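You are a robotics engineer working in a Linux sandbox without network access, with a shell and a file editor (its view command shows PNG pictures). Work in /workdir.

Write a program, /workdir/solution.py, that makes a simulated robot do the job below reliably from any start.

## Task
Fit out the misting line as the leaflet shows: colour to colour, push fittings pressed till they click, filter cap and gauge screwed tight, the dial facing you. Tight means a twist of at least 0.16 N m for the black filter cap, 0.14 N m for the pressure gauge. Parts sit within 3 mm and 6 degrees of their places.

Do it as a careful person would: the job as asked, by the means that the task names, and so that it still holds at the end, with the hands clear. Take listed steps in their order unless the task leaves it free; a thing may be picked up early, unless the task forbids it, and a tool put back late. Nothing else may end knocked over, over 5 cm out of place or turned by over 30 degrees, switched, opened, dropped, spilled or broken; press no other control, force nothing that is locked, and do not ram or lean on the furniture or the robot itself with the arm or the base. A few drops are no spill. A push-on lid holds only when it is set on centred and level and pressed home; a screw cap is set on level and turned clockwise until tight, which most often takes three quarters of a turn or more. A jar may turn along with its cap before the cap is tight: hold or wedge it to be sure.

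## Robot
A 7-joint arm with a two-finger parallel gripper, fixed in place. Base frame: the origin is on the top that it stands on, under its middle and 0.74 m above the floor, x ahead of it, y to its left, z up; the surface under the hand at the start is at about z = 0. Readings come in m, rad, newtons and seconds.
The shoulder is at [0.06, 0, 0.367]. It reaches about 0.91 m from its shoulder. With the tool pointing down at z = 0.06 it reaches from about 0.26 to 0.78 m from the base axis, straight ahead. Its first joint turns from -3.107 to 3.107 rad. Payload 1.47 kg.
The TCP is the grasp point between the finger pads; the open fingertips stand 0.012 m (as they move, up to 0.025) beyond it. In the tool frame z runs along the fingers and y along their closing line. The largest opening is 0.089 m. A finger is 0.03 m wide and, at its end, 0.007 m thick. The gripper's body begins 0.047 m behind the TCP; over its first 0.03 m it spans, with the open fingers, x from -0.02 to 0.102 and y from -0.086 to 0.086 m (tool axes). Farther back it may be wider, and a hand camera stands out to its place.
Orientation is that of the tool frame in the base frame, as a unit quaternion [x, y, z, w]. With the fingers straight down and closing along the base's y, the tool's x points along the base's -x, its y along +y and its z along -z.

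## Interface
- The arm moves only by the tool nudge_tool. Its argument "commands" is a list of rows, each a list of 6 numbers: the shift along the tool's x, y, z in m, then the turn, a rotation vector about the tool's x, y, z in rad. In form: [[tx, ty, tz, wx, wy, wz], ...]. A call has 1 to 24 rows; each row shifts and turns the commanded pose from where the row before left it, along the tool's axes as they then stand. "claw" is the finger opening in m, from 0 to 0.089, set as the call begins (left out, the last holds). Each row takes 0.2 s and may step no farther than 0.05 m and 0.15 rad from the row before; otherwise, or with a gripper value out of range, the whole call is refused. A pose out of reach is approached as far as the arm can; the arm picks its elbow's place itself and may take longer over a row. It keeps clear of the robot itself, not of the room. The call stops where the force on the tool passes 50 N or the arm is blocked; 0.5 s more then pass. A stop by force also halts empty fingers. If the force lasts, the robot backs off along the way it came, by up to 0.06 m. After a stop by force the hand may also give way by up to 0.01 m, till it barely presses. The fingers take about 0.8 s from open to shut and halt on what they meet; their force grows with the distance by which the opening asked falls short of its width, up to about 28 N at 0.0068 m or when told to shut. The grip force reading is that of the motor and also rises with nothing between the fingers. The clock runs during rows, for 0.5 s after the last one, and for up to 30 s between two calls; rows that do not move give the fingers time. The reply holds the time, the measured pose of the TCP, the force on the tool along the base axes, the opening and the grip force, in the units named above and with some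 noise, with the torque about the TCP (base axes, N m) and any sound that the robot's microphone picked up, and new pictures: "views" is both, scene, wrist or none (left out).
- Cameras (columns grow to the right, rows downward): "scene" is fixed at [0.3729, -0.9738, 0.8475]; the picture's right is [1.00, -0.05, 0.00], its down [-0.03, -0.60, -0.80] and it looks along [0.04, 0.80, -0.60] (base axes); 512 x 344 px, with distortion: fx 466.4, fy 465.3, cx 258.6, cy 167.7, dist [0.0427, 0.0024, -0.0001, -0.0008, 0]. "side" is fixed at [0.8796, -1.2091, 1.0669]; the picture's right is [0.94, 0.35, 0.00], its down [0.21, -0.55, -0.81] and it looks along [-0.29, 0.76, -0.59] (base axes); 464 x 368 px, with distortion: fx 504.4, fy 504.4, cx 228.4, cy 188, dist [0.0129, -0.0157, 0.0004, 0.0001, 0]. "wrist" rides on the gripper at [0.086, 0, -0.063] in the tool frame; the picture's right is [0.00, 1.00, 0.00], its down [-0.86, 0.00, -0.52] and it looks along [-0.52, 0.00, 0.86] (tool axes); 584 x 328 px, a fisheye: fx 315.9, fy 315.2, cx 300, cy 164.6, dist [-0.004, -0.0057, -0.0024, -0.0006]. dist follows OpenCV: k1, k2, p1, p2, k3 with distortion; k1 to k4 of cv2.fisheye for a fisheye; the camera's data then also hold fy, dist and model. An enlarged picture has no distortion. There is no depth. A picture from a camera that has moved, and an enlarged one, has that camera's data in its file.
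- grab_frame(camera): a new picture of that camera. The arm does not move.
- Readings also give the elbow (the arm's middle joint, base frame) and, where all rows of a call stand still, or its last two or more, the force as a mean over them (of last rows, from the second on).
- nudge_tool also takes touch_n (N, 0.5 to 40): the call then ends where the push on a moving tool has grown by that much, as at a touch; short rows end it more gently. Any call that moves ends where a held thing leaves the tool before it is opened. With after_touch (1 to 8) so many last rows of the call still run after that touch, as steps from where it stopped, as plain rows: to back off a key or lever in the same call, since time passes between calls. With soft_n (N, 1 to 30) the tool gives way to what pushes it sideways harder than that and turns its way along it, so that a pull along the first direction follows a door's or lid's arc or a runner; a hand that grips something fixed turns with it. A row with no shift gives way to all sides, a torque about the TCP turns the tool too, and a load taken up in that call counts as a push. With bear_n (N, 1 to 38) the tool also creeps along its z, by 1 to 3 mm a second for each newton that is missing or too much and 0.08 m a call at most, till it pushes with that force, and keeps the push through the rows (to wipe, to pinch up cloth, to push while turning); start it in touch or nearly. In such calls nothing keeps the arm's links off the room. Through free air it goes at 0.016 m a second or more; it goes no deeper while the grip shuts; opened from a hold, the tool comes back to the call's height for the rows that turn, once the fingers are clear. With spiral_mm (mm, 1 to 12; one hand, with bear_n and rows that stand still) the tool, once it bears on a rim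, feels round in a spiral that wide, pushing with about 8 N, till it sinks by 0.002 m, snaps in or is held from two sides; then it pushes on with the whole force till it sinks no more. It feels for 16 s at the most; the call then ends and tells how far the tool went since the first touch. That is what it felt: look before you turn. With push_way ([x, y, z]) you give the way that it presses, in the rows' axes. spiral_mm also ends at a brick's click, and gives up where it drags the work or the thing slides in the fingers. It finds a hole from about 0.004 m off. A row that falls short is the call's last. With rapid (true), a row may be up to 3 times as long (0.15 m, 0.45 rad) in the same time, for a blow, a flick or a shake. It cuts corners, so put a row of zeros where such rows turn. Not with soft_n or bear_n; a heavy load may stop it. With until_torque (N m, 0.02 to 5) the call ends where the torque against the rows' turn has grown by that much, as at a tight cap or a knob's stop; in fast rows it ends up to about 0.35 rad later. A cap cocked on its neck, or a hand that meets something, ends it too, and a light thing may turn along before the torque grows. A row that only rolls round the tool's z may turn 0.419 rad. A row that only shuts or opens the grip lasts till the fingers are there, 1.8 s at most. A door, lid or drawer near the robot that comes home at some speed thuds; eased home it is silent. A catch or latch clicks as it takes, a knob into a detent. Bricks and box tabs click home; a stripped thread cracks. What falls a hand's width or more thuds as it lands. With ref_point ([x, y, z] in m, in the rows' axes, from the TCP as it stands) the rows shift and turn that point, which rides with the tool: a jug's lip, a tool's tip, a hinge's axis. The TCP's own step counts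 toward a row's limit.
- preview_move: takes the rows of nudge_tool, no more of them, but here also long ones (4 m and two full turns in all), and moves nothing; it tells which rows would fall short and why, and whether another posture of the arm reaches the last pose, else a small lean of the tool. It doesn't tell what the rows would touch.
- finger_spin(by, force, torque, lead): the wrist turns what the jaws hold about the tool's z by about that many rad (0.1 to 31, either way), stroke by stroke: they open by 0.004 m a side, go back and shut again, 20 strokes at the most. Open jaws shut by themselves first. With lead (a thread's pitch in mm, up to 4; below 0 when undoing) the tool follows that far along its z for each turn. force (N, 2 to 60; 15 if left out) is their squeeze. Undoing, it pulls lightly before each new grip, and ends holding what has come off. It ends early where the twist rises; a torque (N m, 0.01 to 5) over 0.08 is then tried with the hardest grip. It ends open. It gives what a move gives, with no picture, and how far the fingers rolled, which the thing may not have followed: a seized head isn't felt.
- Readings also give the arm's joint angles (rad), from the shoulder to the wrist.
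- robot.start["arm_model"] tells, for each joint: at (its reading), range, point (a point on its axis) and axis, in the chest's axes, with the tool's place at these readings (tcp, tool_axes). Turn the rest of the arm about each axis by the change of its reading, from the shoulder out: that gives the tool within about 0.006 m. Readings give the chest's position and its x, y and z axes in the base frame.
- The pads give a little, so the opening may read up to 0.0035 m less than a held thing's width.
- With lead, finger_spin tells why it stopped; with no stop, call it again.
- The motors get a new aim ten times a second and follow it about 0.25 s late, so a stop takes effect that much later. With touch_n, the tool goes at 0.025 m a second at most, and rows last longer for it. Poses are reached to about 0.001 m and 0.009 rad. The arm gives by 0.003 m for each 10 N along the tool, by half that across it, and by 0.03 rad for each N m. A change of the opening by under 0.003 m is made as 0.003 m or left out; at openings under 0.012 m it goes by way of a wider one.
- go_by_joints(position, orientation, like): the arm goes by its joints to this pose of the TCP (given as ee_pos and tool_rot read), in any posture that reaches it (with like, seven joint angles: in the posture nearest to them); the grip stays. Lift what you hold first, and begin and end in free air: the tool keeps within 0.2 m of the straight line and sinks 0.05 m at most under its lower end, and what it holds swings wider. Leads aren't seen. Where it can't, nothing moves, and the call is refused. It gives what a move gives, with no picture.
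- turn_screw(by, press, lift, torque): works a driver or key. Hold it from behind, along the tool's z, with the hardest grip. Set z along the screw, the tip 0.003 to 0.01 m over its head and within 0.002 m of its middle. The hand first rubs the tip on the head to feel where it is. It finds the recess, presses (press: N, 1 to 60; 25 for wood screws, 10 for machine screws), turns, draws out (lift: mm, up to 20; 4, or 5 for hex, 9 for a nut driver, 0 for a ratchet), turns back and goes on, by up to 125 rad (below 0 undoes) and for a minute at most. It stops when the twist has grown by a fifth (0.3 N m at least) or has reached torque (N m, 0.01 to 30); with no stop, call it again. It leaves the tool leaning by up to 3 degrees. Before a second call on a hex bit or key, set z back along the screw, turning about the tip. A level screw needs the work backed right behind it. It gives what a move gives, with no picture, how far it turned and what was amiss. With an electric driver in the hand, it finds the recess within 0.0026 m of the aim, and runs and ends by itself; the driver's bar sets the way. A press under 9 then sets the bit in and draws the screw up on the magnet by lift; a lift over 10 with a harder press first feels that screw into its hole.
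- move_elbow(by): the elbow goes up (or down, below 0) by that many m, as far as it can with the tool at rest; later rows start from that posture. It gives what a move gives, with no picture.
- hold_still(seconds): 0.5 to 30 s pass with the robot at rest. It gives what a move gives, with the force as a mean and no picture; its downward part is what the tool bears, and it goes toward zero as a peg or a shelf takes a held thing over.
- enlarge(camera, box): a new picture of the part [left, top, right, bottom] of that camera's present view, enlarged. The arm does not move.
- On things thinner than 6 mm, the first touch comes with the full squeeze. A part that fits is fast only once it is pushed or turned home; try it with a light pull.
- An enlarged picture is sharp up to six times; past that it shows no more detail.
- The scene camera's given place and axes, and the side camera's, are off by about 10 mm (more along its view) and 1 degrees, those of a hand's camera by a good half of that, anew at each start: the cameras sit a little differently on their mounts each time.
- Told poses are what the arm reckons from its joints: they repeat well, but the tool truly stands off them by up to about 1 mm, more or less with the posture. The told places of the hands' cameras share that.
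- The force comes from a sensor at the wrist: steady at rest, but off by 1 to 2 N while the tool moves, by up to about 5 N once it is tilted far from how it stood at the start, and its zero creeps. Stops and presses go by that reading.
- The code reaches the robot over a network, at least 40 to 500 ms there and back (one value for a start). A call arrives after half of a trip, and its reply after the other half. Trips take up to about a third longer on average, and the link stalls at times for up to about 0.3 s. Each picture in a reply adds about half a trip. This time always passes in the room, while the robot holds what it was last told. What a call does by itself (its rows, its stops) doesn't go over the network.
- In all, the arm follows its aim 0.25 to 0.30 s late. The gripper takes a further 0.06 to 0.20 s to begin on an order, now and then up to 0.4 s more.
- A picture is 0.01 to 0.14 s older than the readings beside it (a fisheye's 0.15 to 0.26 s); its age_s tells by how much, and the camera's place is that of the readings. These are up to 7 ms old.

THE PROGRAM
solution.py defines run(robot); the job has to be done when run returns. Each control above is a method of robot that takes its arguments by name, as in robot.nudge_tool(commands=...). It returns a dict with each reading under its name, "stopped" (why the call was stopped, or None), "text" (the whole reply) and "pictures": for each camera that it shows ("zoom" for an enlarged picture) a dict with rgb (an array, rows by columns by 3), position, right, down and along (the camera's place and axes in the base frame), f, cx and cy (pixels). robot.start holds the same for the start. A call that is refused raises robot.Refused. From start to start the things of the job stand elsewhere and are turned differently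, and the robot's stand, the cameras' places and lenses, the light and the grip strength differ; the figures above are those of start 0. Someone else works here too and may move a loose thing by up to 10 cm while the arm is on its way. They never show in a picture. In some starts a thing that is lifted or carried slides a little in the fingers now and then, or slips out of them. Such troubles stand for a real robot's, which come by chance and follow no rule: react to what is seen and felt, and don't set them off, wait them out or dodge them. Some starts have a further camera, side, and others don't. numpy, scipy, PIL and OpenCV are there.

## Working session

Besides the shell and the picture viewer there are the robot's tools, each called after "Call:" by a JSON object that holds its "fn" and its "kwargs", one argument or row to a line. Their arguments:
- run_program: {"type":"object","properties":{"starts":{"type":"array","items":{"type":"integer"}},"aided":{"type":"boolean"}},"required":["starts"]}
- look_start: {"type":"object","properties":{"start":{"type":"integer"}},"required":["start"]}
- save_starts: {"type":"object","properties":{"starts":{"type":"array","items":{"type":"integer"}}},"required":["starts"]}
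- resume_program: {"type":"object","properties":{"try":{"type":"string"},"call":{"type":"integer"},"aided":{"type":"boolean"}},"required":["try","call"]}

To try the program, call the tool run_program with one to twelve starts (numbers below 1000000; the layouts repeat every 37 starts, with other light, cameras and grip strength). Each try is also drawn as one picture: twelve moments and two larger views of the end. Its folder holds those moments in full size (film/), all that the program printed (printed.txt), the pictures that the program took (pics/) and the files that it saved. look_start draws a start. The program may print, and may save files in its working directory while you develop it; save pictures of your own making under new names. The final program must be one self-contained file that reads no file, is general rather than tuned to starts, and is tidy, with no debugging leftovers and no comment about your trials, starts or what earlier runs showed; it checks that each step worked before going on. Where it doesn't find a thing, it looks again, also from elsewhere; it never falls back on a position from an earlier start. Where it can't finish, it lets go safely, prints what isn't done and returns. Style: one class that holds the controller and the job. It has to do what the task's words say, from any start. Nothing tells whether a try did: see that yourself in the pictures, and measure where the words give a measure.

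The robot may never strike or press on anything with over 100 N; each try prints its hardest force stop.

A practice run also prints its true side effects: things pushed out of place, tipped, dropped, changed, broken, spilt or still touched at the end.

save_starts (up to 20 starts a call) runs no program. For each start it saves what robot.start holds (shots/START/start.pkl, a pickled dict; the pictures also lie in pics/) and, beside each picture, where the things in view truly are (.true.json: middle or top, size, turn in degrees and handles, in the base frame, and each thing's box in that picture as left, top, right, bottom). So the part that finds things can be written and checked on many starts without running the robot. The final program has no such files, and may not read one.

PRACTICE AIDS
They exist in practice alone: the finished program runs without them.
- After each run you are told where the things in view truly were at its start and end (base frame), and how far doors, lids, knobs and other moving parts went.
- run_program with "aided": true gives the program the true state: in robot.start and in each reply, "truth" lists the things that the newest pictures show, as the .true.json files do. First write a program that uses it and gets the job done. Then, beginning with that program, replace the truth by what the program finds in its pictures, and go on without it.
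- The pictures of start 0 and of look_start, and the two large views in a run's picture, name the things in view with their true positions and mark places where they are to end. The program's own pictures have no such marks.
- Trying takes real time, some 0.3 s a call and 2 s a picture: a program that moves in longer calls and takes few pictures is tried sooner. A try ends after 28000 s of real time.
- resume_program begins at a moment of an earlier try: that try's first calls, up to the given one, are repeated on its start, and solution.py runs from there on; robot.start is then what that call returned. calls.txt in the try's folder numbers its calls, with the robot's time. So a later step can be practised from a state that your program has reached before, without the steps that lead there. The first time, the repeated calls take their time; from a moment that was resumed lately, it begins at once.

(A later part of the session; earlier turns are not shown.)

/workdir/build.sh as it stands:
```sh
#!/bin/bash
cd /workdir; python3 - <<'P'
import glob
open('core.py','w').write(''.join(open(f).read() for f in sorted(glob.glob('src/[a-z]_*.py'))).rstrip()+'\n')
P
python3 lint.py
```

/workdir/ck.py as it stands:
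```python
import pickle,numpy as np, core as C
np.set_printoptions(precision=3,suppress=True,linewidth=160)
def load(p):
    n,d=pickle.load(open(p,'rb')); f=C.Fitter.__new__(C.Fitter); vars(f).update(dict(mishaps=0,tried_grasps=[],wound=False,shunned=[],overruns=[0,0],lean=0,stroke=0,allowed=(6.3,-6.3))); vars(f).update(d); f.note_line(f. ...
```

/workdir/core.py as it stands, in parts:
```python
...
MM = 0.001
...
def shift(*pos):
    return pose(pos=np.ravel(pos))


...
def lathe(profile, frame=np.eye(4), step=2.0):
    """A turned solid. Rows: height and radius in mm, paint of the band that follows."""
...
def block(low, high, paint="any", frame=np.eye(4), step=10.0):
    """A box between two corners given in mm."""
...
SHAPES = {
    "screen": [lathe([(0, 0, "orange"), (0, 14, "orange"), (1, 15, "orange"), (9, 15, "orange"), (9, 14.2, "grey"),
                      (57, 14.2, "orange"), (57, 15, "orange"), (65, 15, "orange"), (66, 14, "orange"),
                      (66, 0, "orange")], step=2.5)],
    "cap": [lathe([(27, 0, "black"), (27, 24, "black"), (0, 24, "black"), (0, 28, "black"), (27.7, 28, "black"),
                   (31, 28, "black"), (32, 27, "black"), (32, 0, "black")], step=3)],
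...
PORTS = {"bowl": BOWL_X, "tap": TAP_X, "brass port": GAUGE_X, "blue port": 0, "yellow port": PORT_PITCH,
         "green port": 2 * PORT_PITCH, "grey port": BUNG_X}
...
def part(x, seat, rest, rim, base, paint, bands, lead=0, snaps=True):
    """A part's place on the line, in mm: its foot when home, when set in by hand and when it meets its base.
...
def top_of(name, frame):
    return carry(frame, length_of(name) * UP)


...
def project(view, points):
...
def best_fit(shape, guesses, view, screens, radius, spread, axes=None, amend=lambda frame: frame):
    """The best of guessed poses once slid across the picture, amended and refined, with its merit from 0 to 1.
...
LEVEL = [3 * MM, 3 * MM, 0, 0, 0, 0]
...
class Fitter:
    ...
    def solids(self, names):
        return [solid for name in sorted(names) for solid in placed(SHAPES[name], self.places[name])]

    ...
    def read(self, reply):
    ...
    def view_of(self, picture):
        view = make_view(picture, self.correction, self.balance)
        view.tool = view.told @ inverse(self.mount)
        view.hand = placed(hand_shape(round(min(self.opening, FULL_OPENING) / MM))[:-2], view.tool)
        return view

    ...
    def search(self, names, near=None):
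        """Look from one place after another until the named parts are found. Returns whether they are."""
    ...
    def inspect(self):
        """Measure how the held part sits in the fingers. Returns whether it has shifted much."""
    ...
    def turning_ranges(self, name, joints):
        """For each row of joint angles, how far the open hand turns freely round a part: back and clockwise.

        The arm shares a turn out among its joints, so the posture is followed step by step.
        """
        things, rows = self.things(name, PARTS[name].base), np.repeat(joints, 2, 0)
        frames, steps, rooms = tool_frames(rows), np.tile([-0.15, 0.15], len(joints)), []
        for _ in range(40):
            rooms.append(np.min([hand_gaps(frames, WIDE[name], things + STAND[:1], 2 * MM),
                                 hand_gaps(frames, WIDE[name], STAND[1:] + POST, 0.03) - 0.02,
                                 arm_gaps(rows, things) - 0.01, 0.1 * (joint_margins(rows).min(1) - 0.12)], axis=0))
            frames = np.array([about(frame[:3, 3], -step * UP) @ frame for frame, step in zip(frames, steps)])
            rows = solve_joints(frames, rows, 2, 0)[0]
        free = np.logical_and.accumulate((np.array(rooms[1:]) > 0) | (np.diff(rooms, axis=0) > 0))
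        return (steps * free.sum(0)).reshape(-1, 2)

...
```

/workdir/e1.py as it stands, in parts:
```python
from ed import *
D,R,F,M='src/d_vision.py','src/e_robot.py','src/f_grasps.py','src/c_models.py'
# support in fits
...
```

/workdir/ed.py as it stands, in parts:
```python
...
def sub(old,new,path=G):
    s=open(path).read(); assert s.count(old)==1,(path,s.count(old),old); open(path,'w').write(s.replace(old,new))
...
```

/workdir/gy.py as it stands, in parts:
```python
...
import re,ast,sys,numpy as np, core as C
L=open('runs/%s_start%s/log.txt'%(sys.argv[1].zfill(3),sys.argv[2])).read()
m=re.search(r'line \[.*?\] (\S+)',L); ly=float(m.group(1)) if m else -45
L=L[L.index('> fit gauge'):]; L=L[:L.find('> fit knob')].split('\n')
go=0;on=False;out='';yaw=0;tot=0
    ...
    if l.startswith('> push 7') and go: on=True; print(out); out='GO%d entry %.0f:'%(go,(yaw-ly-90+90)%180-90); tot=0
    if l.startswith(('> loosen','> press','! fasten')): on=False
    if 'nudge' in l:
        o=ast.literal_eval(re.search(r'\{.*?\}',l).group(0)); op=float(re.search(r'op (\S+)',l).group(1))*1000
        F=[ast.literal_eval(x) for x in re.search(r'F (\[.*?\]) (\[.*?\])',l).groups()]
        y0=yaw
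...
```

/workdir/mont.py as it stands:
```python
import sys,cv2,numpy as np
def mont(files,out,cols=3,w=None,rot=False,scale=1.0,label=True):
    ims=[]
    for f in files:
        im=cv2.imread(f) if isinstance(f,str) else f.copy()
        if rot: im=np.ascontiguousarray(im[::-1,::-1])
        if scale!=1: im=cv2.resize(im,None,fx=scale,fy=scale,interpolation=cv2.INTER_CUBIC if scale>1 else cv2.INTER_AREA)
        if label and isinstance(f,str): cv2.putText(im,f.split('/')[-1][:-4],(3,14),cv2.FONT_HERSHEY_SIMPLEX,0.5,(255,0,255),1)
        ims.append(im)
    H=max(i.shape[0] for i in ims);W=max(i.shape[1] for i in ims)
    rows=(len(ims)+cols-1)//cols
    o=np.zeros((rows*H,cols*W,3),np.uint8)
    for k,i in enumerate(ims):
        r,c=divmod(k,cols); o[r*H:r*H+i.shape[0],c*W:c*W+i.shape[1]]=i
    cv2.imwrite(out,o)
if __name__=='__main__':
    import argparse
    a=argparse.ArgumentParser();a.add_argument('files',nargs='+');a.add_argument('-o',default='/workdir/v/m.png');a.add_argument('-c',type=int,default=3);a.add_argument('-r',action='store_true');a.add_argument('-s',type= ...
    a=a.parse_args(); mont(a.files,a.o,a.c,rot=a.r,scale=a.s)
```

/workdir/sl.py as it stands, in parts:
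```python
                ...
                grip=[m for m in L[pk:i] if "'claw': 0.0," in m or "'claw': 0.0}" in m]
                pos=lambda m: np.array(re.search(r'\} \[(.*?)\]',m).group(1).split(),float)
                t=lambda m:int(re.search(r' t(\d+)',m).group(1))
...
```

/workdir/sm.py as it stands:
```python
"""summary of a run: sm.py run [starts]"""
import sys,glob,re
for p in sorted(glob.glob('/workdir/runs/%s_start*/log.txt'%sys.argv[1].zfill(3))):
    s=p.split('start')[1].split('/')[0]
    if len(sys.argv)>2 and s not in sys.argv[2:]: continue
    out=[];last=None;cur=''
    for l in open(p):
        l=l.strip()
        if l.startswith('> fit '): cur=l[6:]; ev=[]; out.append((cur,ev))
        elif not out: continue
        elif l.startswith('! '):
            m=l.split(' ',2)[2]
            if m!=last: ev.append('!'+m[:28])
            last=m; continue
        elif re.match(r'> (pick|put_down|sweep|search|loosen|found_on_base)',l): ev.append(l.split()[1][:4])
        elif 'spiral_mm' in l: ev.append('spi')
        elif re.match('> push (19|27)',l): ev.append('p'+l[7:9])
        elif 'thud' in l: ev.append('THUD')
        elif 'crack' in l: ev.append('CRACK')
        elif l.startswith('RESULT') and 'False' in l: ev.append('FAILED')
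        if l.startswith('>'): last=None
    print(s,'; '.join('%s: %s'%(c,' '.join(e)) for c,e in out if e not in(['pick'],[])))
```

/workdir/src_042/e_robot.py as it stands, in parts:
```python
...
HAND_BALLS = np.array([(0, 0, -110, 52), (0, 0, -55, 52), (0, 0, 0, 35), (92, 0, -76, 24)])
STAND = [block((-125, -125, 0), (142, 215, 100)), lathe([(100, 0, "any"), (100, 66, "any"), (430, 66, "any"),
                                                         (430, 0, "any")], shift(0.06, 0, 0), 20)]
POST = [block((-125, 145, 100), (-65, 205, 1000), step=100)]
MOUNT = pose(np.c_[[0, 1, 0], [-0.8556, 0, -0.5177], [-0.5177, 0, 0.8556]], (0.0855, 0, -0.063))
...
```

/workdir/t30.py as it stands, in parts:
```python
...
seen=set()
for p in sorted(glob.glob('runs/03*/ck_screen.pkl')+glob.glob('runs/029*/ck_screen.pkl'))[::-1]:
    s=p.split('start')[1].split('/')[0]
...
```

View /workdir/v/plate.png

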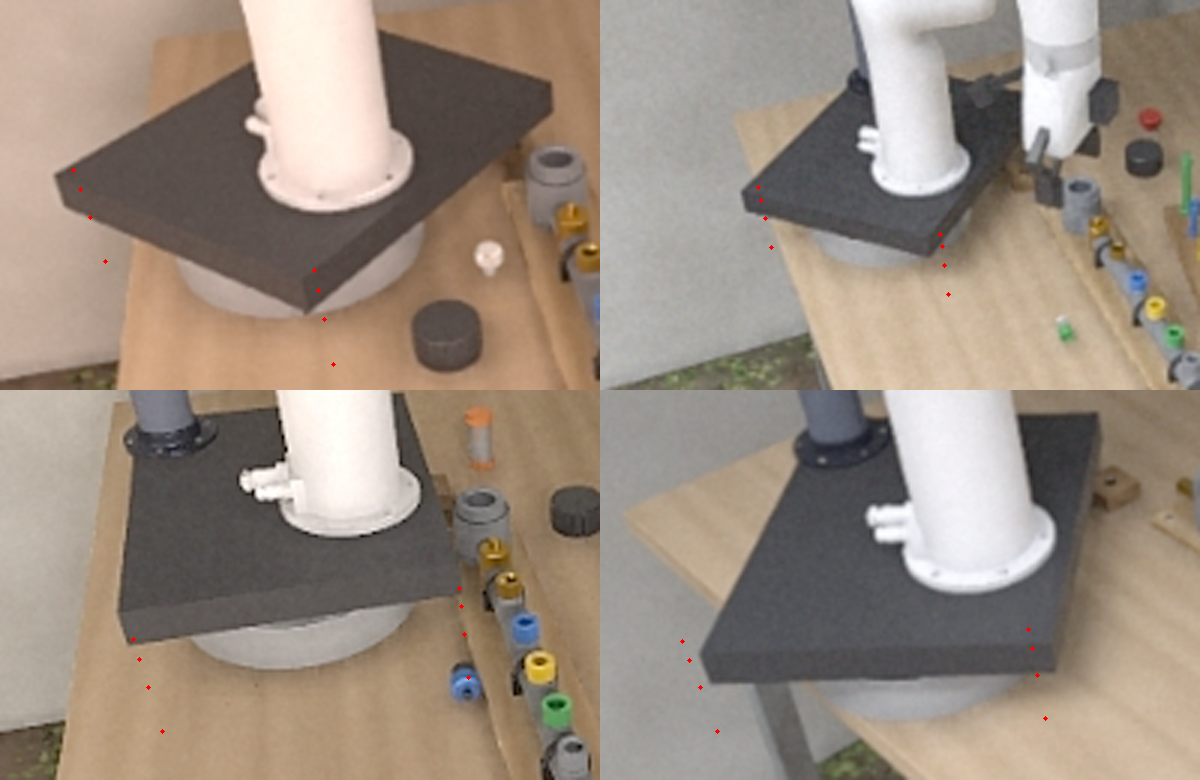

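```bash
cd /workdir && python3 - <<'P'
from ed import *
sub('''STAND = [block((-125, -125, 0), (142, 215, 100)), lathe([(100, 0, "any"), (100, 66, "any"), (430, 66, "any"),
                                                         (430, 0, "any")], shift(0.06, 0, 0), 20)]
''','''FOOT = [lathe([(0, 0, "any"), (0, 111, "any"), (70, 111, "any"), (70, 0, "any")], step=20),
        block((-125, -125, 68), (142, 215, 100))]
COLUMN = [lathe([(100, 0, "any"), (100, 66, "any"), (430, 66, "any"), (430, 0, "any")], shift(0.06, 0, 0), 20)]
STAND = FOOT + COLUMN
''','src/e_robot.py')
sub("things + STAND[:1]","things + FOOT"); sub("STAND[1:] + POST","COLUMN + POST")
P
./build.sh; python3 lv.py 43 751 "> fit cap" 75 | cut -c1-130; grep "RESULT screen" -B7 runs/043_start751/log.txt | cut -c1-150
```

```text
> fit cap
CHECKPOINT cap 142
> fetch cap
> pick cap
#143 n {claw: 0.07,[still]} [261.2 68.8 132.8] F [-0.19,-0.12,0.08] op71.3
#144 n {[-0.1,-0.2,-40]} [261.4 68.7 173. ] F [-0.4,-0.1,-0.2] op71.3
#145 J [332.  97.2 208.9] F [-0.1,-0.3,-0.1] op71.3
#146 J [421.4 207.6 212.4] F [-0.5,-0.2,-0.3] op71.3
#147 J [457. 230.1 227.2] F [-0.5,0.1,-0.3] op71.3
#148 J [388.1 240.5 224.8] F [0.0,0.1,-0.5] op71.3
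#149 J [292. 233.9 178.1] F [-0.1,-0.1,-0.4] op71.3
#150 n {[-26.1,-0.9,97]} [292.3 234.1 77.8] F [-0.4,0.2,0.2] op71.3
fit cap m0.82 s0.77 [287.3 237.8 -0.2] [ 0.  -0.01 1. ]
#153 n {t6,[-3,-4,20.3]} [287.9 234.9 56.7] F [-0.5,0.2,0.1] op71.3
#154 n {t6,[-7.2,0,28.4]} [287.9 236.  26.9] F [-0.7,0.0,-0.1] op71.3
#155 n {t6,[-0.2,-0.1,-0.3]} [287.8 235.9 27.1] F [-0.8,0.1,-0.1] op71.3
#156 n {t6,[-0.2,0,-0.2]} [288.1 235.  28.1] F [-0.6,0.0,-0.1] op71.3
#157 n {claw: 0.0,[still]} [288.1 235.  28.1] F [-0.46,-0.18,-0.09] op54.7
#158 n {t15,[7.9,0.1,-28.9]} [287.7 235.4 58.3] F [-0.3,-0.2,-0.4] op54.7
fit cap m0.67 s0.75 [288. 238.1 28.7] [0.00 0.02 1.  ]
HELD cap (x-3.0 d2.3) (x3.0 d24.5) -> (x-3.0 d0.5) (x3.4 d22.6) moved 2.1 mm 0.03 rad down [-0.26 -0.  0.97] op54.7
> set_in cap
> present cap
#160 n {[31.2,0.3,-115.9]} [287.8 234.7 177.8] F [-0.4,-0.2,0.0] op54.7
#161 J [381.6 242.1 223.7] F [-0.4,-0.1,-0.5] op54.7
#162 J [396.7 287.8 206.8] F [-0.7,-0.3,-0.7] op54.7
#163 J [452.4 264.1 193.9] F [-0.4,0.2,-0.6] op54.7
#164 J [478. 188.5 198.2] F [-0.5,-0.1,-0.9] op54.7
#165 J [429.2 118.9 213.4] F [-0.3,-0.1,-0.7] op54.7
#166 J [312.4 122.6 224.6] F [0.2,0.0,-0.5] op54.7
#167 J [261.3 72.6 195.4] F [-0.1,-0.4,-0.6] op54.7
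#168 n {[-16.5,-1.5,57.3]} [261.4 72.9 136.1] F [-0.3,-0.1,-0.2] op54.7
> sight_base cap
#169 n {[-14.4,-19.9,-4.6]} [271.4 95.2 136.2] F [0.2,-0.6,-0.3] op54.7
fit bowl m0.86 s0.84 [260.2 67.3 -1.1] [0. 0. 1.]
#171 n {[-5.6,35,-0.9]} [238.2 82.4 136. ] F [0.4,-0.1,-0.7] op54.7
fit bowl m0.91 s0.89 [260.2 67.4 -1.3] [0. 0. 1.]
#173 n {t5,[19.7,-13.1,7.3]} [260.1 71.4 134.2] F [-0.2,-0.2,-0.7] op54.7
fit cap m0.80 s0.85 [260.1 69. 101.4] [ 0.03 -0.04 0.99]
HELD cap (x-3.0 d0.5) (x3.4 d22.6) -> (x-4.5 d-2.3) (x3.1 d19.3) moved 3.3 mm 0.06 rad down [-0.28 -0.02 0.96] op54.7
#175 n {t5,[-1.3,0.5,3.7,4,54,7]} [260.3 71.2 130. ] F [0.1,-0.3,-0.4] op54.7
fit cap m0.80 s0.85 [261.  67.2 97.7] [0.00 0.00 1.  ]
HELD cap (x-4.5 d-2.3) (x3.1 d19.3) -> (x-4.6 d-2.4) (x3.1 d19.3) moved 0.1 mm 0.00 rad down [-0.33 -0.01 0.94] op54.7
#177 n {t5,[-1.6,0.5,3.2]} [259.1 71.1 127. ] F [-0.2,0.0,-0.3] op54.7
#178 n {t5,[-1.1,-0.6,3.4]} [259.2 71.4 123.8] F [0.1,-0.3,-0.5] op54.7
#179 n {t5,[-0.7,-0.3,2.8]} [259.2 71.4 120.6] F [-0.1,-0.4,-0.5] op54.7
#180 n {[still]} [259.3 71.5 120.7] F [-0.02,-0.33,-0.54] op54.7
> push 7 0.02
#181 n {t2,[-9.8,-0.3,27.6]} [259.1 71.4 103.1] F [-0.9,1.2,-2.3] op54.7 STOP
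#182 n {[-0.6,0,0.9]} [259.1 71.4 103. ] F [-1.14,-0.38,2.4] op54.7
#183 n {[-0.4,0.1,0.9]} [259.1 71.4 102.9] F [-1.13,-0.68,6.94] op54.7
#184 n {[still]} [259.1 71.4 102.9] F [-0.63,-1.02,7.92] op54.7
#185 n {[0.9,0.1,-2.2]} [259.1 71.3 102.9] F [0.13,-0.57,-2.19] op54.7
= in 16.5 cap 7
#186 n {claw: 0.07,[still]} [259.2 71.4 102.8] F [0.0,-0.28,-0.17] op70.7
#187 n {t8,[13.3,0.6,-37.7]} [258.6 71.2 143.7] F [-0.1,-0.2,-0.3] op70.7
> fasten cap
> screw_in cap
> hover cap 0.03 0.06
#188 n {[13.4,0.6,-37.7]} [258.5 71.7 183.7] F [0.1,0.2,-0.5] op70.7
#189 J [290.5 63.2 222.9] F [-0.4,0.0,-0.6] op70.7
#190 J [293.3 65.2 226.1] F [-0.2,-0.1,-0.9] op70.7
#191 J [261.9 69. 180. ] F [0.1,-0.2,0.0] op70.7
#192 n {[-0.3,0.1,39.6]} [261.7 69.3 140.7] F [-0.2,-0.4,-0.4] op70.7
#193 n {claw: 0.06,[still]} [261.6 69.3 140.7] F [-0.27,-0.38,-0.36] op63.5
#194 n {t6,[-0.1,-0.3,40.3]} [261.8 69.5 100.5] F [-0.3,-0.3,-0.4] op63.5
> regrip cap 1
#195 n {claw: 0.06,[still]} [261.9 69.5 100.6] F [-0.18,-0.19,-0.3] op63.5
#196 n {[0,0,0,0,0,-3365],j: [2.24,-0.97,-1.64,2.84,1.71,-0.98,-2.8],allow: [6.28,-0.17]} [261.9 69.3 100.7] F [0.1,0.1,0.0] op63.
> grip cap
#197 n {t6,[-0.1,-0.1,0.2]} [262.1 69.5 100.6] F [0.0,0.0,-0.1] op63.5
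#198 n {[still]} [262.1 69.5 100.5] F [-0.06,0.03,0.0] op63.5
#199 n {claw: 0.0,[still]} [261.4 69.5 100.8] F [-0.66,0.11,0.3] op55.6
#200 n {until_torque: 0.1,[0,0,1,0,0,2000],j: [2.3,-0.7,-1.68,2.82,1.84,-0.74,-0.87],allow: [5.06,-2.26]} [261.4 68.8 98.9] F [1.5
#201 n {until_torque: 0.1,[0,0,1,0,0,2000],j: [2.53,-0.33,-1.96,2.73,2.3,-0.42,0.69],allow: [2.96,-4.18]} [260.2 68.6 97.8] F [-5.
  #139 t223 nudge {'sum': [0.1, -0.0, 1.0, 0.0, 0.0, 0.0], 'z': [-2, -2]} [261.7  69.4 112.3] F [-1.06, 0.33, 7.8] [0.03, 0.11, 0.0] op 0.0  
  #140 t224 nudge {'sum': [0.0, 0.0, 0.0, 0.0, 0.0, 0.0]} [261.7  69.4 112.3] F [-1.13, 0.37, 7.79] [0.01, 0.08, -0.01] op 0.0  
  #141 t225 nudge {'sum': [0.1, 0.0, -2.1, 0.0, 0.0, 0.0], 'z': [2, -2]} [261.7  69.5 112.5] F [-0.33, 0.46, 0.65] [-0.02, -0.03, 0.0] op 0.0  
< push 4.4s (robot 4.4s)
  #142 t226 nudge {'sum': [-0.0, -0.0, -20.0, 0.0, 0.0, 0.0]} [261.3  68.8 132.9] F [-0.1, -0.1, 0.0] [0.03, -0.04, -0.01] op 0.0  
< press 12.2s (robot 12.1s)
< fasten 12.2s (robot 12.1s)
RESULT screen True
```

```bash
cd /workdir && cat > cl.py <<'P'
"""compact view of the cap's screwing: cl.py run start [goes]"""
import sys,re,ast
L=open('runs/%s_start%s/log.txt'%(sys.argv[1].zfill(3),sys.argv[2])).read()
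L=L[L.index('> fit cap'):]; L=L[:L.find('> fit gauge')].split('\n')
out='';n=0
for l in L:
    if l.startswith('> screw_in'):
        if n: print(out)
        out='GO '; n+=1
        if len(sys.argv)>3 and n>int(sys.argv[3]): sys.exit()
    elif l.startswith(('> loosen','> push','> press')): out+=' |'+l.split()[1][:4].upper()
    elif l.startswith(('! fasten')): out+=' <'+l+'>'
    elif 'nudge' in l and out.startswith('GO'):
        o=ast.literal_eval(re.search(r'\{.*?\}',l).group(0)); s=o['sum']; z=float(re.search(r'\} \[(.*?)\]',l).group(1).split()[2]); op=float(re.search(r'op (\S+)',l).group(1))*1000
        F=[ast.literal_eval(x) for x in re.search(r'F (\[.*?\]) (\[.*?\])',l).groups()]
        st='!' if 'stopped' in l else ''
        if 'PRES' in out:
            if F[0][2]>5: out+=' top%.1f'%(z-25)
        elif o.get('claw')==0: out+=' g%d'%op
        elif o.get('claw'): out+=' o'
        elif abs(s[5])>45: out+=' r%d%s'%(round(s[5]*.0573),st)+('(z%.0f f%d,%d,%d t%.2f)'%(z,*F[0],F[1][2]) if op<59 else '')
        elif abs(s[5])>13: out+=' %d'%(100*F[1][2])
        elif abs(s[2]+4)<.05: out+=' L%s%.0f'%(st,z)
print(out)
P
python3 cl.py 43 751 2; python3 cl.py 43 752; grep -o "top[0-9.]*" <(python3 cl.py 43 751) | uniq | tr '\n' ' '
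```

```text
GO  o o r-193 g55 r115(z99 f1,-3,0 t0.06) r115(z98 f-5,-1,-4 t-0.07) r97(z97 f-5,-1,-6 t-0.03) o r-323 g55 r115(z97 f0,-2,0 t-0.01) r115(z96 f0,-3,-1 t0.05) r106(z95 f-4,0,-7 t-0.01) o r-333 g55 r115(z94 f0,0,0 t0.05) r115(z93 f-4,1,-2 t-0.03) r106(z93 f-5,-1,-6 t-0.01) o r-333 g55 r115!(z91 f0,0,0 t-0.10) 15 18 15 21 24 22 25 28 24 28 27 30 26 25 31 32 o |PRES |PUSH top94.9 top94.9 <! fasten it isn't home>
GO  o |LOOS o r129 g55 L!94 r-11!(z94 f-1,-2,5 t0.05) L!94 r-23(z95 f0,0,-1 t0.07) L!95 r-34(z95 f0,1,-5 t0.06) L!95 r-46(z96 f1,-3,-6 t0.04) L!96 r-57(z97 f2,-6,-3 t0.07) L!97 r-69(z98 f5,-4,-8 t-0.04) L!98 r-80(z98 f0,4,-3 t-0.01) L!98 r-24(z98 f0,4,-2 t-0.03) L!98 o r335 g55 r-103(z99 f-2,-2,0 t-0.02) L!99 r-115(z100 f0,0,0 t0.01) L!100 r-115(z101 f0,-3,-1 t0.04) L!101 o r335 g55 r-115(z102 f-4,-2,1 t-0.02) L!102 r-115(z102 f-3,0,0 t0.01) L!102 r-106(z103 f0,-2,-1 t0.03) L!103 o r335 g55 r-115(z103 f-3,0,1 t0.00) L106 |PUSH r90(z101 f-3,0,1 t0.00) o r-323 g56 r115(z99 f0,0,0 t0.04) r115(z98 f0,0,-2 t0.00) r106(z97 f-2,-1,-8 t-0.01) o r-335 g55 r115(z96 f0,0,0 t-0.03) r115(z95 f-2,0,-1 t-0.01) r97(z95 f-3,0,-7 t-0.07) o r-333 g55 r115(z93 f0,0,-2 t-0.03) r115(z92 f0,0,-5 t0.00) r97!(z92 f-1,0,0 t-0.12) 13 16 o r-323 g55 17 21 20 22 24 24 26 27 27 28 28 30 30 30 30 28 28 48 o |PRES |PUSH top94.9 top94.9 <! fasten it isn't home>
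GO  o o r-86 g55 r115(z103 f0,0,0 t-0.02) r109(z102 f0,0,-1 t-0.02) o r-223 g55 r115(z102 f0,0,0 t0.02) r115(z101 f0,0,-1 t0.01) o r-232 g55 r115(z100 f0,0,0 t-0.01) r115(z99 f0,0,0 t-0.03) o r-223 g55 r115(z98 f0,0,0 t-0.02) r115(z97 f0,0,0 t-0.02) o r-232 g55 r115(z96 f0,1,0 t-0.01) r115!(z96 f0,0,0 t-0.13) 13 16 20 20 21 22 23 18 28 28 30 o |PRES |PUSH top94.5 top94.5
top94.9 top95.1 top94.8 top95.0 top94.6 top94.5 
```

```bash
cd /workdir && grep -H "^line" runs/04[23]_start*/log.txt | cut -c6-100 | sed 's/.log.txt:line//; s/missing.*//' ; sed -n '/^def camera_correction/,/^def [a-z]/p' src/d_vision.py; sed -n '/> calibrate/,/> search/p' runs/043_start751/log.txt | grep " fit " | tail -24 | cut -c9-60
```

```text
042_start248 [ 0.3988  0.002  -0.0002] -44.952493743780174 
042_start324 [ 0.183  -0.1801 -0.0004] -89.89986474003877 
042_start491 [0.3272 0.0726 0.0004] -45.031806862685045 
042_start65 [ 0.1837 -0.1788  0.0018] -90.0361556521679 
042_start740 [0.3978 0.0027 0.    ] -44.95969893931185 
042_start741 [ 0.3272  0.0728 -0.0002] -45.08214125037436 
042_start742 [ 0.2327 -0.1798  0.0007] -89.82913969222977 
042_start743 [ 0.2838 -0.1799  0.0006] -89.73297756260966 
042_start744 [ 0.3985 -0.0694  0.0006] -45.24099958325961 
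042_start745 [ 0.2328 -0.1795 -0.0002] -90.04864096892555 
042_start746 [0.3977 0.0007 0.0009] -45.18657486440888 
042_start747 [ 0.3988  0.002  -0.0003] -44.95230226433141 
043_start748 [ 0.3981  0.0021 -0.0005] -44.92711388515741 
043_start749 [0.3268 0.073  0.0001] -44.85820236997404 
043_start751 [ 0.3997 -0.0687 -0.0021] -44.983421905118654 
043_start752 [0.3629 0.0371 0.0006] -45.042083866858626 
043_start753 [ 0.4337 -0.0325  0.0002] -44.914978590093504 
043_start754 [0.3631 0.0377 0.0004] -44.848594962888164 
043_start755 [ 0.2827 -0.1799  0.0002] -90.08239512662432 
043_start756 [0.283  0.3704 0.    ] -89.85688447970345 
043_start757 [0.3275 0.002  0.0002] -45.01313487908826 
043_start758 [ 0.2826 -0.3305 -0.0002] -90.00877166473734 
043_start759 [ 0.434  -0.1041 -0.0001] -44.948307919221925 
043_start760 [ 0.2835 -0.2301  0.0002] -89.94225579605126 
def camera_correction(sightings, line):
    """The camera's true pose in its told frame, and the line's pose, from pixels of known points of the line."""
    def residuals(x):
        errors = []
        for view, point, pixel in sightings:
            view.frame, point = view.told @ screw(x[:6]), carry(line @ screw(x[6:]), point)
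            errors.append((project(view, point) - pixel) / pixels_per_metre(view, point))
        return np.concatenate(errors)

    x, spread = np.zeros(12), np.array([6 * MM] * 3 + [0.02] * 3 + [0.02, 0.02, MM, 0, 0, 0.1])
    for scale in (8 * MM, 2 * MM, 0.6 * MM):
        x = x + robust_solve(lambda step: residuals(x + step), np.ones(2 * len(sightings)), spread, x, scale)
    return screw(x[:6]), line @ screw(x[6:])



blue port m0.93 s0.87 [399.7 -69.2  -0.3] [0. 0. 1.]
yellow port m0.94 s0.90 [ 438.6 -108.1   -0.3] [0. 0
green port m0.90 s0.82 [ 477.5 -147.    -0.3] [0. 0.
bowl m0.92 s0.84 [260.5  68.1  -0.3] [0. 0. 1.]
tap m0.80 s0.67 [306.5  22.3  -0.3] [0. 0. 1.]
brass port m0.85 s0.76 [352.5 -23.4  -0.3] [0. 0. 1.
brass port m0.91 s0.88 [353.7 -22.6  -0.3] [0. 0. 1.
blue port m0.88 s0.81 [399.8 -68.7  -0.3] [0. 0. 1.]
yellow port m0.83 s0.81 [ 438.8 -107.6   -0.3] [0. 0
yellow port m0.92 s0.88 [ 439.5 -107.5   -0.3] [0. 0
green port m0.86 s0.75 [ 478.2 -146.4   -0.3] [0. 0.
grey port m0.74 s0.77 [ 513.5 -181.7   -0.3] [0. 0. 
bowl m0.79 s0.85 [262.   69.8  -0.3] [0. 0. 1.]
tap m0.84 s0.81 [308.1  23.9  -0.3] [0. 0. 1.]
brass port m0.81 s0.90 [354.1 -22.1  -0.3] [0. 0. 1.
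brass port m0.88 s0.82 [353.8 -24.1  -0.3] [0. 0. 1.
blue port m0.93 s0.88 [399.5 -69.5  -0.3] [0. 0. 1.]
yellow port m0.92 s0.85 [ 438.3 -108.2   -0.3] [0. 0
blue port m0.90 s0.82 [399.3 -68.   -0.3] [0. 0. 1.]
yellow port m0.92 s0.86 [ 438.3 -106.6   -0.3] [0. 0
green port m0.90 s0.81 [ 477.5 -145.3   -0.3] [0. 0.
blue port m0.93 s0.87 [402.1 -70.5  -0.3] [0. 0. 1.]
yellow port m0.95 s0.91 [ 441.1 -109.2   -0.3] [0. 0
green port m0.90 s0.81 [ 480.2 -147.9   -0.3] [0. 0.
```

```bash
cd /workdir && cat rp.py | head -20; cat > t34.py <<'P'
import sys,re,glob,json,numpy as np,cv2,core as C,inspect,ck
from core import *
src=inspect.getsource(C.camera_correction)
def variant(z):
    g=dict(vars(C)); exec(src.replace('[0.02, 0.02, MM, 0','[0.02, 0.02, %g, 0'%z),g); return g['camera_correction']
for d in sys.argv[1:]:
    f=ck.load(d+'/ck_screen.pkl'); L=open(d+'/log.txt').read()
    pre=L[:L.index('> calibrate')].count('enlarge'); part=L[L.index('> calibrate'):L.index('> search')]
    n=part.count('enlarge'); zs=sorted(glob.glob(d+'/pics/*_zoom.png'))[pre:pre+n]
    names=re.findall(r'fit (.*?) m',part)[:3*n]; S=[]
    for k,z in enumerate(zs):
        p=json.load(open(z[:-3]+'json')); p['rgb']=cv2.imread(z)[...,::-1].copy(); f.opening=0.089
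        v=f.view_of(p)
        for name in names[3*k:3*k+3]:
            fit=best_fit(SHAPES[name],[f.places[name]],v,f.fixed+f.solids(set(PORTS)-{name})+v.hand+STAND,0.003,LEVEL)
            if fit.merit>.55: S.append((v,top_of(name,shift(PORTS[name]*MM,0,0)),project(v,top_of(name,fit.frame))))
    line=f.line.copy(); line[2,3]=0; out=d[5:]
    for z in (1e-3,0):
        c,l=variant(z)(S,line); out+='  | line %s cam %s'%((l[:3,3]*1000).round(1),(c[:3,3]*1000).round(1))
    print(out)
P
python3 t34.py runs/043_start751 runs/042_start65 runs/042_start746 runs/042_start742 runs/043_start748 2>&1 | tail
```

```text
"""offline helpers: load a try's pictures"""
import json,cv2,numpy as np,glob,sys
sys.path.insert(0,'/workdir')
import core as C
np.set_printoptions(precision=3,suppress=True,linewidth=200)
def pic(path):
    d=json.load(open(path[:-4]+'.json')); d['rgb']=cv2.imread(path)[...,::-1].copy(); return d
def balance(folder):
    f=sorted(glob.glob(folder+'/pics/*_wrist.png'),key=lambda p:int(p.split('/')[-1].split('_')[0]))[1:4]
    return C.white_balance([np.float32(pic(p)['rgb']) for p in f])
043_start751  | line [399.7 -68.7  -2. ] cam [-4.   1.3 -7.3]  | line [399.5 -69.3   0. ] cam [-4.2  3.4 -9.4]
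042_start65  | line [ 183.5 -178.9    1. ] cam [ 4.6 -1.4 -3.5]  | line [ 183.7 -178.8    0. ] cam [ 4.3 -3.2 -2.8]
042_start746  | line [397.7   0.7   0.7] cam [ 3.2  3.6 -4.3]  | line [397.7   0.7   0. ] cam [ 3.2  5.7 -4.1]
042_start742  | line [ 232.7 -179.8    0.6] cam [  1.9  -3.  -12.2]  | line [ 232.7 -179.8    0. ] cam [  1.9  -3.6 -11.7]
043_start748  | line [398.1   2.1  -0.5] cam [-3.2  4.9 -9.6]  | line [398.2   2.    0. ] cam [ -3.2   5.5 -10.1]
```

```bash
cd /workdir && sed -n '/> fit cap/,/> fasten cap/p' runs/043_start753/log.txt | grep "HELD\|^! set_in\|stopped\|fit cap\|fit bowl\|> pick\|put_down" | sed -E "s/stopped in row.*/STOP/; s/'sum': //; s/ +/ /g" | cut -c1-150 | head -50; ls runs/043_start753/*_cap.jpg | xargs -n1 basename | tr '\n' ' '
```

```text
> fit cap
> pick cap
 fit cap m0.85 s0.92 [264. 291.5 0.2] [0.001 0.001 1. ]
 fit cap m0.65 s0.71 [264.1 291.7 29.5] [-0.002 0. 1. ]
HELD cap (x3.0 d-0.8) (x-3.0 d21.4) -> (x2.8 d-1.1) (x-3.0 d21.2) moved 0.3 mm 0.00 rad down [ 0.25 -0. 0.97] op 0.0555
 fit bowl m0.84 s0.87 [296. 105. 0.4] [0. 0. 1.]
 fit bowl m0.87 s0.87 [295.8 105. 0.4] [0. 0. 1.]
 fit cap m0.54 s0.62 [296.2 105. 106.7] [ 0.011 -0.001 1. ]
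 fit cap m0.54 s0.62 [296.3 105.2 106.8] [ 0.011 -0.003 1. ]
HELD cap (x2.8 d-1.1) (x-3.0 d21.2) -> (x2.5 d-0.9) (x-3.2 d21.4) moved 0.4 mm 0.01 rad down [0.26 0. 0.97] op 0.0555
 fit cap m0.51 s0.59 [296. 104.9 99.6] [ 0.009 -0.001 1. ]
 fit cap m0.55 s0.52 [287.1 102.5 104.7] [0.751 0.198 0.631]
HELD cap (x2.5 d-0.9) (x-3.2 d21.4) -> (x-1.0 d0.3) (x12.5 d18.9) moved 10.5 mm 0.89 rad down [0.26 0. 0.97] op 0.0555
! set_in it has shifted in the fingers
 fit bowl m0.71 s0.61 [295.9 104.6 0.3] [0. 0. 1.]
 fit bowl m0.68 s0.54 [295.9 104.6 0.4] [0. 0. 1.]
 #173 t356 nudge {'touch_n': 5, [7.6, -21.5, 9.4, 0.0, 0.0, 0.0]} [299.3 92.3 132.7] F [0.3, -0.1, -0.9] [0.07, 0.08, 0.04] op 0.0555 STOP
! set_in the hand met something
> put_down
 fit cap m0.46 s0.38 [ 552.8 -331.9 54.3] [ 0.023 -0.008 1. ]
 fit cap m0.53 s0.51 [ 553. -332. 54.4] [ 0.011 -0.005 1. ]
HELD cap (x-1.0 d0.3) (x12.5 d18.9) -> (x-1.7 d0.4) (x12.0 d18.9) moved 0.9 mm 0.01 rad down [-0.59 -0. 0.81] op 0.0555
 #180 t376 nudge {'touch_n': 5, [-25.4, 0.5, 35.7, 3.3, 11.5, -1.4]} [ 543.4 -329.5 44.3] F [-0.9, 0.8, 0.2] [-0.07, -0.09, -0.01] op 0.0555 STOP
! put_down the hand met something
< put_down 19.5s (robot 18.6s)
! set_in the hand met something
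> put_down
 fit cap m0.48 s0.40 [ 534.6 -351.8 55.7] [ 0.006 -0.006 1. ]
 fit cap m0.54 s0.44 [ 526.4 -341. 58.2] [ 0.37 -0.488 0.79 ]
HELD cap (x-1.7 d0.4) (x12.0 d18.9) -> (x-8.6 d5.9) (x13.6 d12.0) moved 13.8 mm 0.67 rad down [-0.6 0. 0.8] op 0.0555
! put_down it has shifted in the fingers
< put_down 15.3s (robot 14.4s)
! set_in it has shifted in the fingers
> put_down
 fit cap m0.45 s0.35 [ 549.8 -353.8 79.5] [-1. 0.004 0.001]
 fit cap m0.52 s0.45 [ 535.5 -355.8 91.6] [-0.022 0.238 -0.971]
HELD cap (x-8.6 d5.9) (x13.6 d12.0) -> (x-3.4 d13.4) (x3.1 d-8.6) moved 20.3 mm 1.81 rad down [ 0.26 -0.24 0.94] op 0.0552
! put_down it has shifted in the fingers
< put_down 20.6s (robot 19.7s)
! set_in it has shifted in the fingers
> put_down
 fit cap m0.61 s0.46 [ 533.5 -347. 88.7] [ 0.043 -0.272 -0.961]
 fit cap m0.61 s0.46 [ 533.5 -347. 88.7] [ 0.044 -0.273 -0.961]
HELD cap (x-3.4 d13.4) (x3.1 d-8.6) -> (x-3.0 d13.9) (x3.3 d-8.2) moved 0.7 mm 0.01 rad down [-0. 0. 1.] op 0.0552
 #204 t434 nudge {'touch_n': 2, [-0.0, 0.0, 1.5, 0.0, 0.0, 0.0]} [ 534.2 -353.2 38.1] F [0.0, 0.2, 0.6] [-0.05, 0.01, 0.0] op 0.0552 STOP
< put_down 30.2s (robot 27.8s)
! set_in it needs a new grip
 fit cap m0.47 s0.26 [ 535.1 -347.5 38. ] [ 0.099 -0.257 -0.961]
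 fit cap m0.86 s0.86 [ 533.1 -350.3 -0. ] [-0.001 0. 1. ]
 fit cap m0.83 s0.94 [ 533.4 -350.8 0. ] [-0.004 -0.001 1. ]
fit_0048_050_cap.jpg fit_0142_081_cap.jpg fit_0149_082_cap.jpg fit_0158_085_cap.jpg fit_0158_086_cap.jpg fit_0160_087_cap.jpg fit_0160_088_cap.jpg fit_0179_091_cap.jpg fit_0179_092_cap.jpg fit_0185_093_cap.jpg fit_0185_094_cap.jpg fit_0193_095_cap.jpg fit_0193_096_cap.jpg fit_0198_097_cap.jpg fit_0198_098_cap.jpg fit_0211_099_cap.jpg fit_0211_100_cap.jpg fit_0215_101_cap.jpg fit_0221_102_cap.jpg fit_0229_103_cap.jpg fit_0239_106_cap.jpg fit_0241_107_cap.jpg 
```

```bash
cd /workdir && R=runs/043_start753; python3 mont.py $R/fit_0149_082_cap.jpg $R/fit_0160_087_cap.jpg $R/fit_0160_088_cap.jpg $R/fit_0185_093_cap.jpg -c 4 -s 0.5; sed -n '/^def best_fit/,/^def [a-z]/p' src/d_vision.py
```

```text
def best_fit(shape, guesses, view, screens, radius, spread, axes=None, amend=lambda frame: frame):
    """The best of guessed poses once slid across the picture, amended and refined, with its merit from 0 to 1.

    Without axes the shape rests on something and slides level; with them it slides across the line of sight.
    Poses that amend turns into None are left out, and those that hide much of the shape rank lower.
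    """
    middle, tries = shape[-1].bounds.mean(0), []
    for guess in guesses:
        score, slide = slide_search(shape, guess, view, screens, radius)
        point = carry(guess, middle)
        if axes is None:
            move = on_level(view, project(view, point) + slide, point[2]) - point
        else:
            move = view.frame[:3, :2] @ (slide / view.focal) * ((point - view.frame[:3, 3]) @ view.frame[:3, 2])
        tries.append((score, shift(move) @ guess))
    amended = ((score, amend(guess)) for score, guess in sorted(tries, key=lambda entry: -entry[0]) if score > 0.1)
    tries = list(itertools.islice((entry for entry in amended if entry[1] is not None), 5))
    best = SimpleNamespace(merit=0.0, rank=0.0, support=0.0, frame=guesses[0])
    for guess in [guess for score, guess in tries if score > tries[0][0] - 0.15]:
        pivot = pose(np.eye(3) if axes is None else axes[:3, :3], carry(guess, middle))
        frame, support = refine(shape, guess, [(view, screens)], spread, pivot)
        probes = probes_of(placed(shape, frame), view, screens)
        if probes:
            merit = np.sqrt(support * (0.2 + 0.8 * max(0, probe_scores(view, paint_maps(view), probes.paints)[0])))
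            if merit * probes.share ** 0.2 > best.rank:
                best = SimpleNamespace(merit=merit, rank=merit * probes.share ** 0.2, support=support, frame=frame)
    return best


def dial_marks(view, frame):
```

View /workdir/v/m.png

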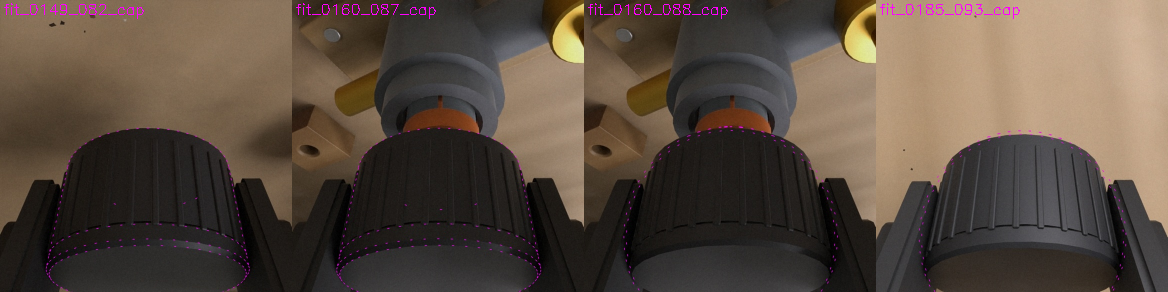

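```bash
cd /workdir && python3 - <<'P'
import glob,re,numpy as np
n=0;two=0
for p in sorted(glob.glob('runs/*/log.txt')):
    if int(p[5:8])<24: continue
    L=open(p).read().split('\n')
    for i,l in enumerate(L):
        if l.startswith('> inspect'):
            f=[]
            for m in L[i+2:i+4]:
                g=re.match(r'\s+fit (.*?) m(\S+) s(\S+) \[(.*?)\] \[(.*?)\]',m)
                if g: f.append((g[1],float(g[2]),float(g[3]),np.array(g[4].split(),float),np.array(g[5].split(),float)))
            n+=1
            if len(f)==2:
                two+=1; d=np.linalg.norm(f[0][3]-f[1][3]); a=np.linalg.norm(f[0][4]-f[1][4])
                if (d>3 or a>.1) and f[1][1]>f[0][1]-.02: print(p[5:-8],f[0][0],'near',f[0][1:3],'far',f[1][1:3],'d%.0f a%.2f'%(d,a))
print(n,two)
P
```

```text
031_start21 gauge near (0.49, 0.42) far (0.61, 0.62) d5 a0.04
032_start35 bung near (0.0, 0.0) far (0.29, 0.2) d12 a0.54
038_start172 screen near (0.47, 0.45) far (0.75, 0.82) d13 a0.18
043_start753 cap near (0.51, 0.59) far (0.55, 0.52) d11 a0.85
043_start753 cap near (0.48, 0.4) far (0.54, 0.44) d14 a0.64
043_start753 cap near (0.45, 0.35) far (0.52, 0.45) d19 a1.40
043_start756 knob near (0.0, 0.0) far (0.35, 0.61) d10 a0.42
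043_start756 knob near (0.56, 0.37) far (0.86, 0.86) d12 a0.48
043_start759 bung near (0.36, 0.57) far (0.59, 0.56) d33 a1.05
043_start759 bung near (0.47, 0.38) far (0.53, 0.42) d29 a0.97
3603 29
```

```bash
cd /workdir && python3 lv.py 43 758 "! .*the hand met something" -12 | cut -c1-140; sed -n '/> fit gauge/,/> fit knob/p' runs/043_start758/log.txt | grep -B1 "^! [a-z_]* the hand met" | grep "#" | sed -E "s/stopped in row.*/STOP/; s/'sum': //; s/ +/ /g" | cut -c1-150; python3 lv.py 43 752 "! .*the hand met something" -6 | cut -c1-140
```

```text
#269 J [ 471.7 -262.7 172.8] F [-0.2,0.1,0.5] op58.1
#270 J [ 471.9 -268.8 173.4] F [-0.4,-0.1,0.4] op58.1
#271 J [ 472.8 -274.2 173.4] F [-0.1,0.0,0.4] op58.1
#272 J [ 474.2 -280.9 175.1] F [-0.2,0.2,0.6] op58.1
#273 J [ 475.6 -287.6 176.5] F [0.1,-0.1,0.4] op58.1
#274 J [ 477.1 -294.8 178.3] F [0.1,0.1,0.6] op58.5
#275 n {[-24.6,-1.3,96.7]} [ 476.5 -295.3  78.5] F [0.0,0.0,0.7] op58.1
fit gauge m0.81 s0.70 [ 477.6 -246.9  9.7] [-0.04 -0.99 -0.01]
fit gauge m0.82 s0.71 [ 477.7 -246.8  9.5] [-0.04 -0.99 -0.01]
#278 n {t6,[-5.6,0.5,19.3]} [ 476.7 -294.4  58.3] F [-0.1,0.2,0.6] op58.1
#279 n {t6,[-7.3,-0.2,29]} [ 477.1 -294.3  38.9] F [0.5,0.3,1.1] op58.5 STOP
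! pick the hand met something
 #279 t473 nudge {'touch_n': 6, [-7.3, -0.2, 29.0, 0.0, 0.0, 0.0]} [ 477.1 -294.3 38.9] F [0.5, 0.3, 1.1] [0.02, -0.01, -0.03] op 0.0585 STOP
 #298 t506 nudge {'touch_n': 6, [7.7, 1.1, 29.3, 0.0, 0.0, 0.0]} [ 478.8 -291.2 40.7] F [0.3, 0.9, 1.5] [0.02, 0.0, -0.04] op 0.0585 STOP
 #323 t547 nudge {'touch_n': 6, [-7.9, -0.7, 29.0, 0.0, 0.0, 0.0]} [ 478. -290.2 41. ] F [0.4, 0.7, 1.6] [0.03, 0.02, -0.04] op 0.0585 STOP
 #345 t586 nudge {'touch_n': 6, [14.9, 1.1, 26.5, 0.0, 0.0, 0.0]} [ 477.3 -296.6 41.6] F [0.4, -0.2, 1.4] [0.05, 0.01, -0.01] op 0.0585 STOP
 #370 t626 nudge {'touch_n': 6, [-14.5, 0.4, 26.7, 0.0, 0.0, 0.0]} [ 477.8 -293.1 40.2] F [0.5, 0.4, 1.3] [0.1, -0.01, -0.06] op 0.0585 STOP
#772 n {[-33.4,0.6,94]} [ 435.3 -262.2  80.7] F [0.3,0.0,-0.5] op39.6
fit blue valve m0.63 s0.46 [ 455.1 -263.7  11. ] [-0.97 0.14 0.17]
fit blue valve m0.89 s0.92 [ 456.4 -263.9  13.1] [-0.99  0.14 0.  ]
#775 n {t6,[-15.2,-1.3,18.7,-3,183,2]} [ 428. -259.8  58. ] F [0.6,0.0,-0.3] op39.6
#776 n {t6,[-14.8,-0.1,26.5]} [ 428.4 -259.8  28.2] F [0.9,-0.2,0.6] op39.6 STOP
! pick the hand met something
```

```bash
cd /workdir && python3 - <<'P'
import ck,glob,numpy as np
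for p in sorted(glob.glob('runs/04[23]_*/ck_screen.pkl')):
    f=ck.load(p)
    if not f.holder or '758' in p or '752' in p: print(p,len(f.holder),[(f.places[c+' riser'][:3,3]*1000).round().tolist() for c in('green','blue','yellow') if c+' riser' in f.places])
P
grep "^line" runs/043_start758/log.txt | cut -c1-600; python3 sm.py 43 752 756 759 749 748; grep "^line" runs/043_start75[29]/log.txt | cut -c60-600
```

```text
runs/043_start752/ck_screen.pkl 1 [[383.0, 217.0, 9.0], [418.0, 181.0, 9.0], [452.0, 145.0, 9.0]]
runs/043_start758/ck_screen.pkl 0 [[413.0, -284.0, 9.0], [430.0, -330.0, 9.0], [450.0, -383.0, 0.0]]
line [ 0.2826 -0.3305 -0.0002] -90.00877166473734 missing [] screen [-1 -1  0]; cap [-1 -1  0]; gauge [ 0 -1 -1]; knob [ 0 -1 -1]; bung [ 0 -1  0]; blue nozzle [ 0 -1  0]; blue riser [-1 -1  0]; yellow riser [ 2 -7 -9]; green riser [ 0 -1  0]; blue valve [ 0 -1  0]; yellow valve [-1 -1  0]; green valve [ 0 -1  0]; green nozzle [ 0 -1  0]; yellow nozzle [-1  0  0]
748 gauge: pick put_ pick loos !its dial doesn't face the fr loos; bung: pick p19; blue nozzle: pick spi p19 p27; yellow nozzle: pick p19; green nozzle: pick spi p19 p27
749 cap: pick !the hand has no room to turn; gauge: pick put_ !it needs a new grip pick loos !its dial doesn't face the fr loos; knob: pick !no free way for the arm pick; bung: pick p19; green valve: pick put_ pick; blue nozzle: pick spi p19; yellow nozzle: pick p19; green nozzle: pick put_ pick p19
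752 gauge: pick put_ pick loos; bung: pick p19; blue valve: pick put_ pick !the hand met something pick; blue nozzle: pick p19; yellow nozzle: pick p19; green nozzle: pick p19
756 gauge: pick put_ pick loos; knob: pick !a pose is out of reach pick !a pose is out of reach pick p19 !it doesn't go in put_ !it has shifted in the finger put_ !it needs a new grip pick; bung: pick p19; blue riser: pick p19; blue valve: pick spi; blue nozzle: pick spi p19; yellow nozzle: pick !the grip has failed sear pick put_ pick spi p19; green nozzle: pick spi p19
759 gauge: pick put_ pick loos; knob: pick p19; bung: pick !it can't be made out from he pick put_ pick put_ pick put_ pick put_ pick put_ pick put_ pick put_ pick put_ pick put_ pick put_ pick put_ pick put_ pick put_ pick put_ pick put_ pick put_ pick put_ pick spi p19 p27; yellow riser: pick p19; blue valve: pick spi; blue nozzle: pick p19; yellow nozzle: pick spi p19; green nozzle: pick p19
42083866858626 missing [] screen [ 0 -1  0]; cap [ 1 -1  0]; gauge [ 0 -2 -1]; knob [ 0 -1 -1]; blue riser [ 0 -1  0]; yellow riser [ 0 -1  0]; green riser [0 0 0]; bung [ 0 -1  0]; blue valve [0 0 0]; blue nozzle [ 0 -1  0]; yellow valve [0 0 0]; yellow nozzle [ 0 -1  0]; green valve [0 0 0]; green nozzle [0 0 0]
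4.948307919221925 missing [] screen [0 0 0]; cap [0 0 0]; gauge [ 2 -1 -3]; knob [ 0  0 -1]; bung [ 1 -1  0]; blue riser [0 0 0]; blue valve [1 0 0]; yellow riser [1 0 0]; yellow valve [1 0 0]; green riser [ 0 -1  0]; green nozzle [0 0 0]; green valve [0 0 0]; blue nozzle [1 0 0]; yellow nozzle [0 0 0]
```

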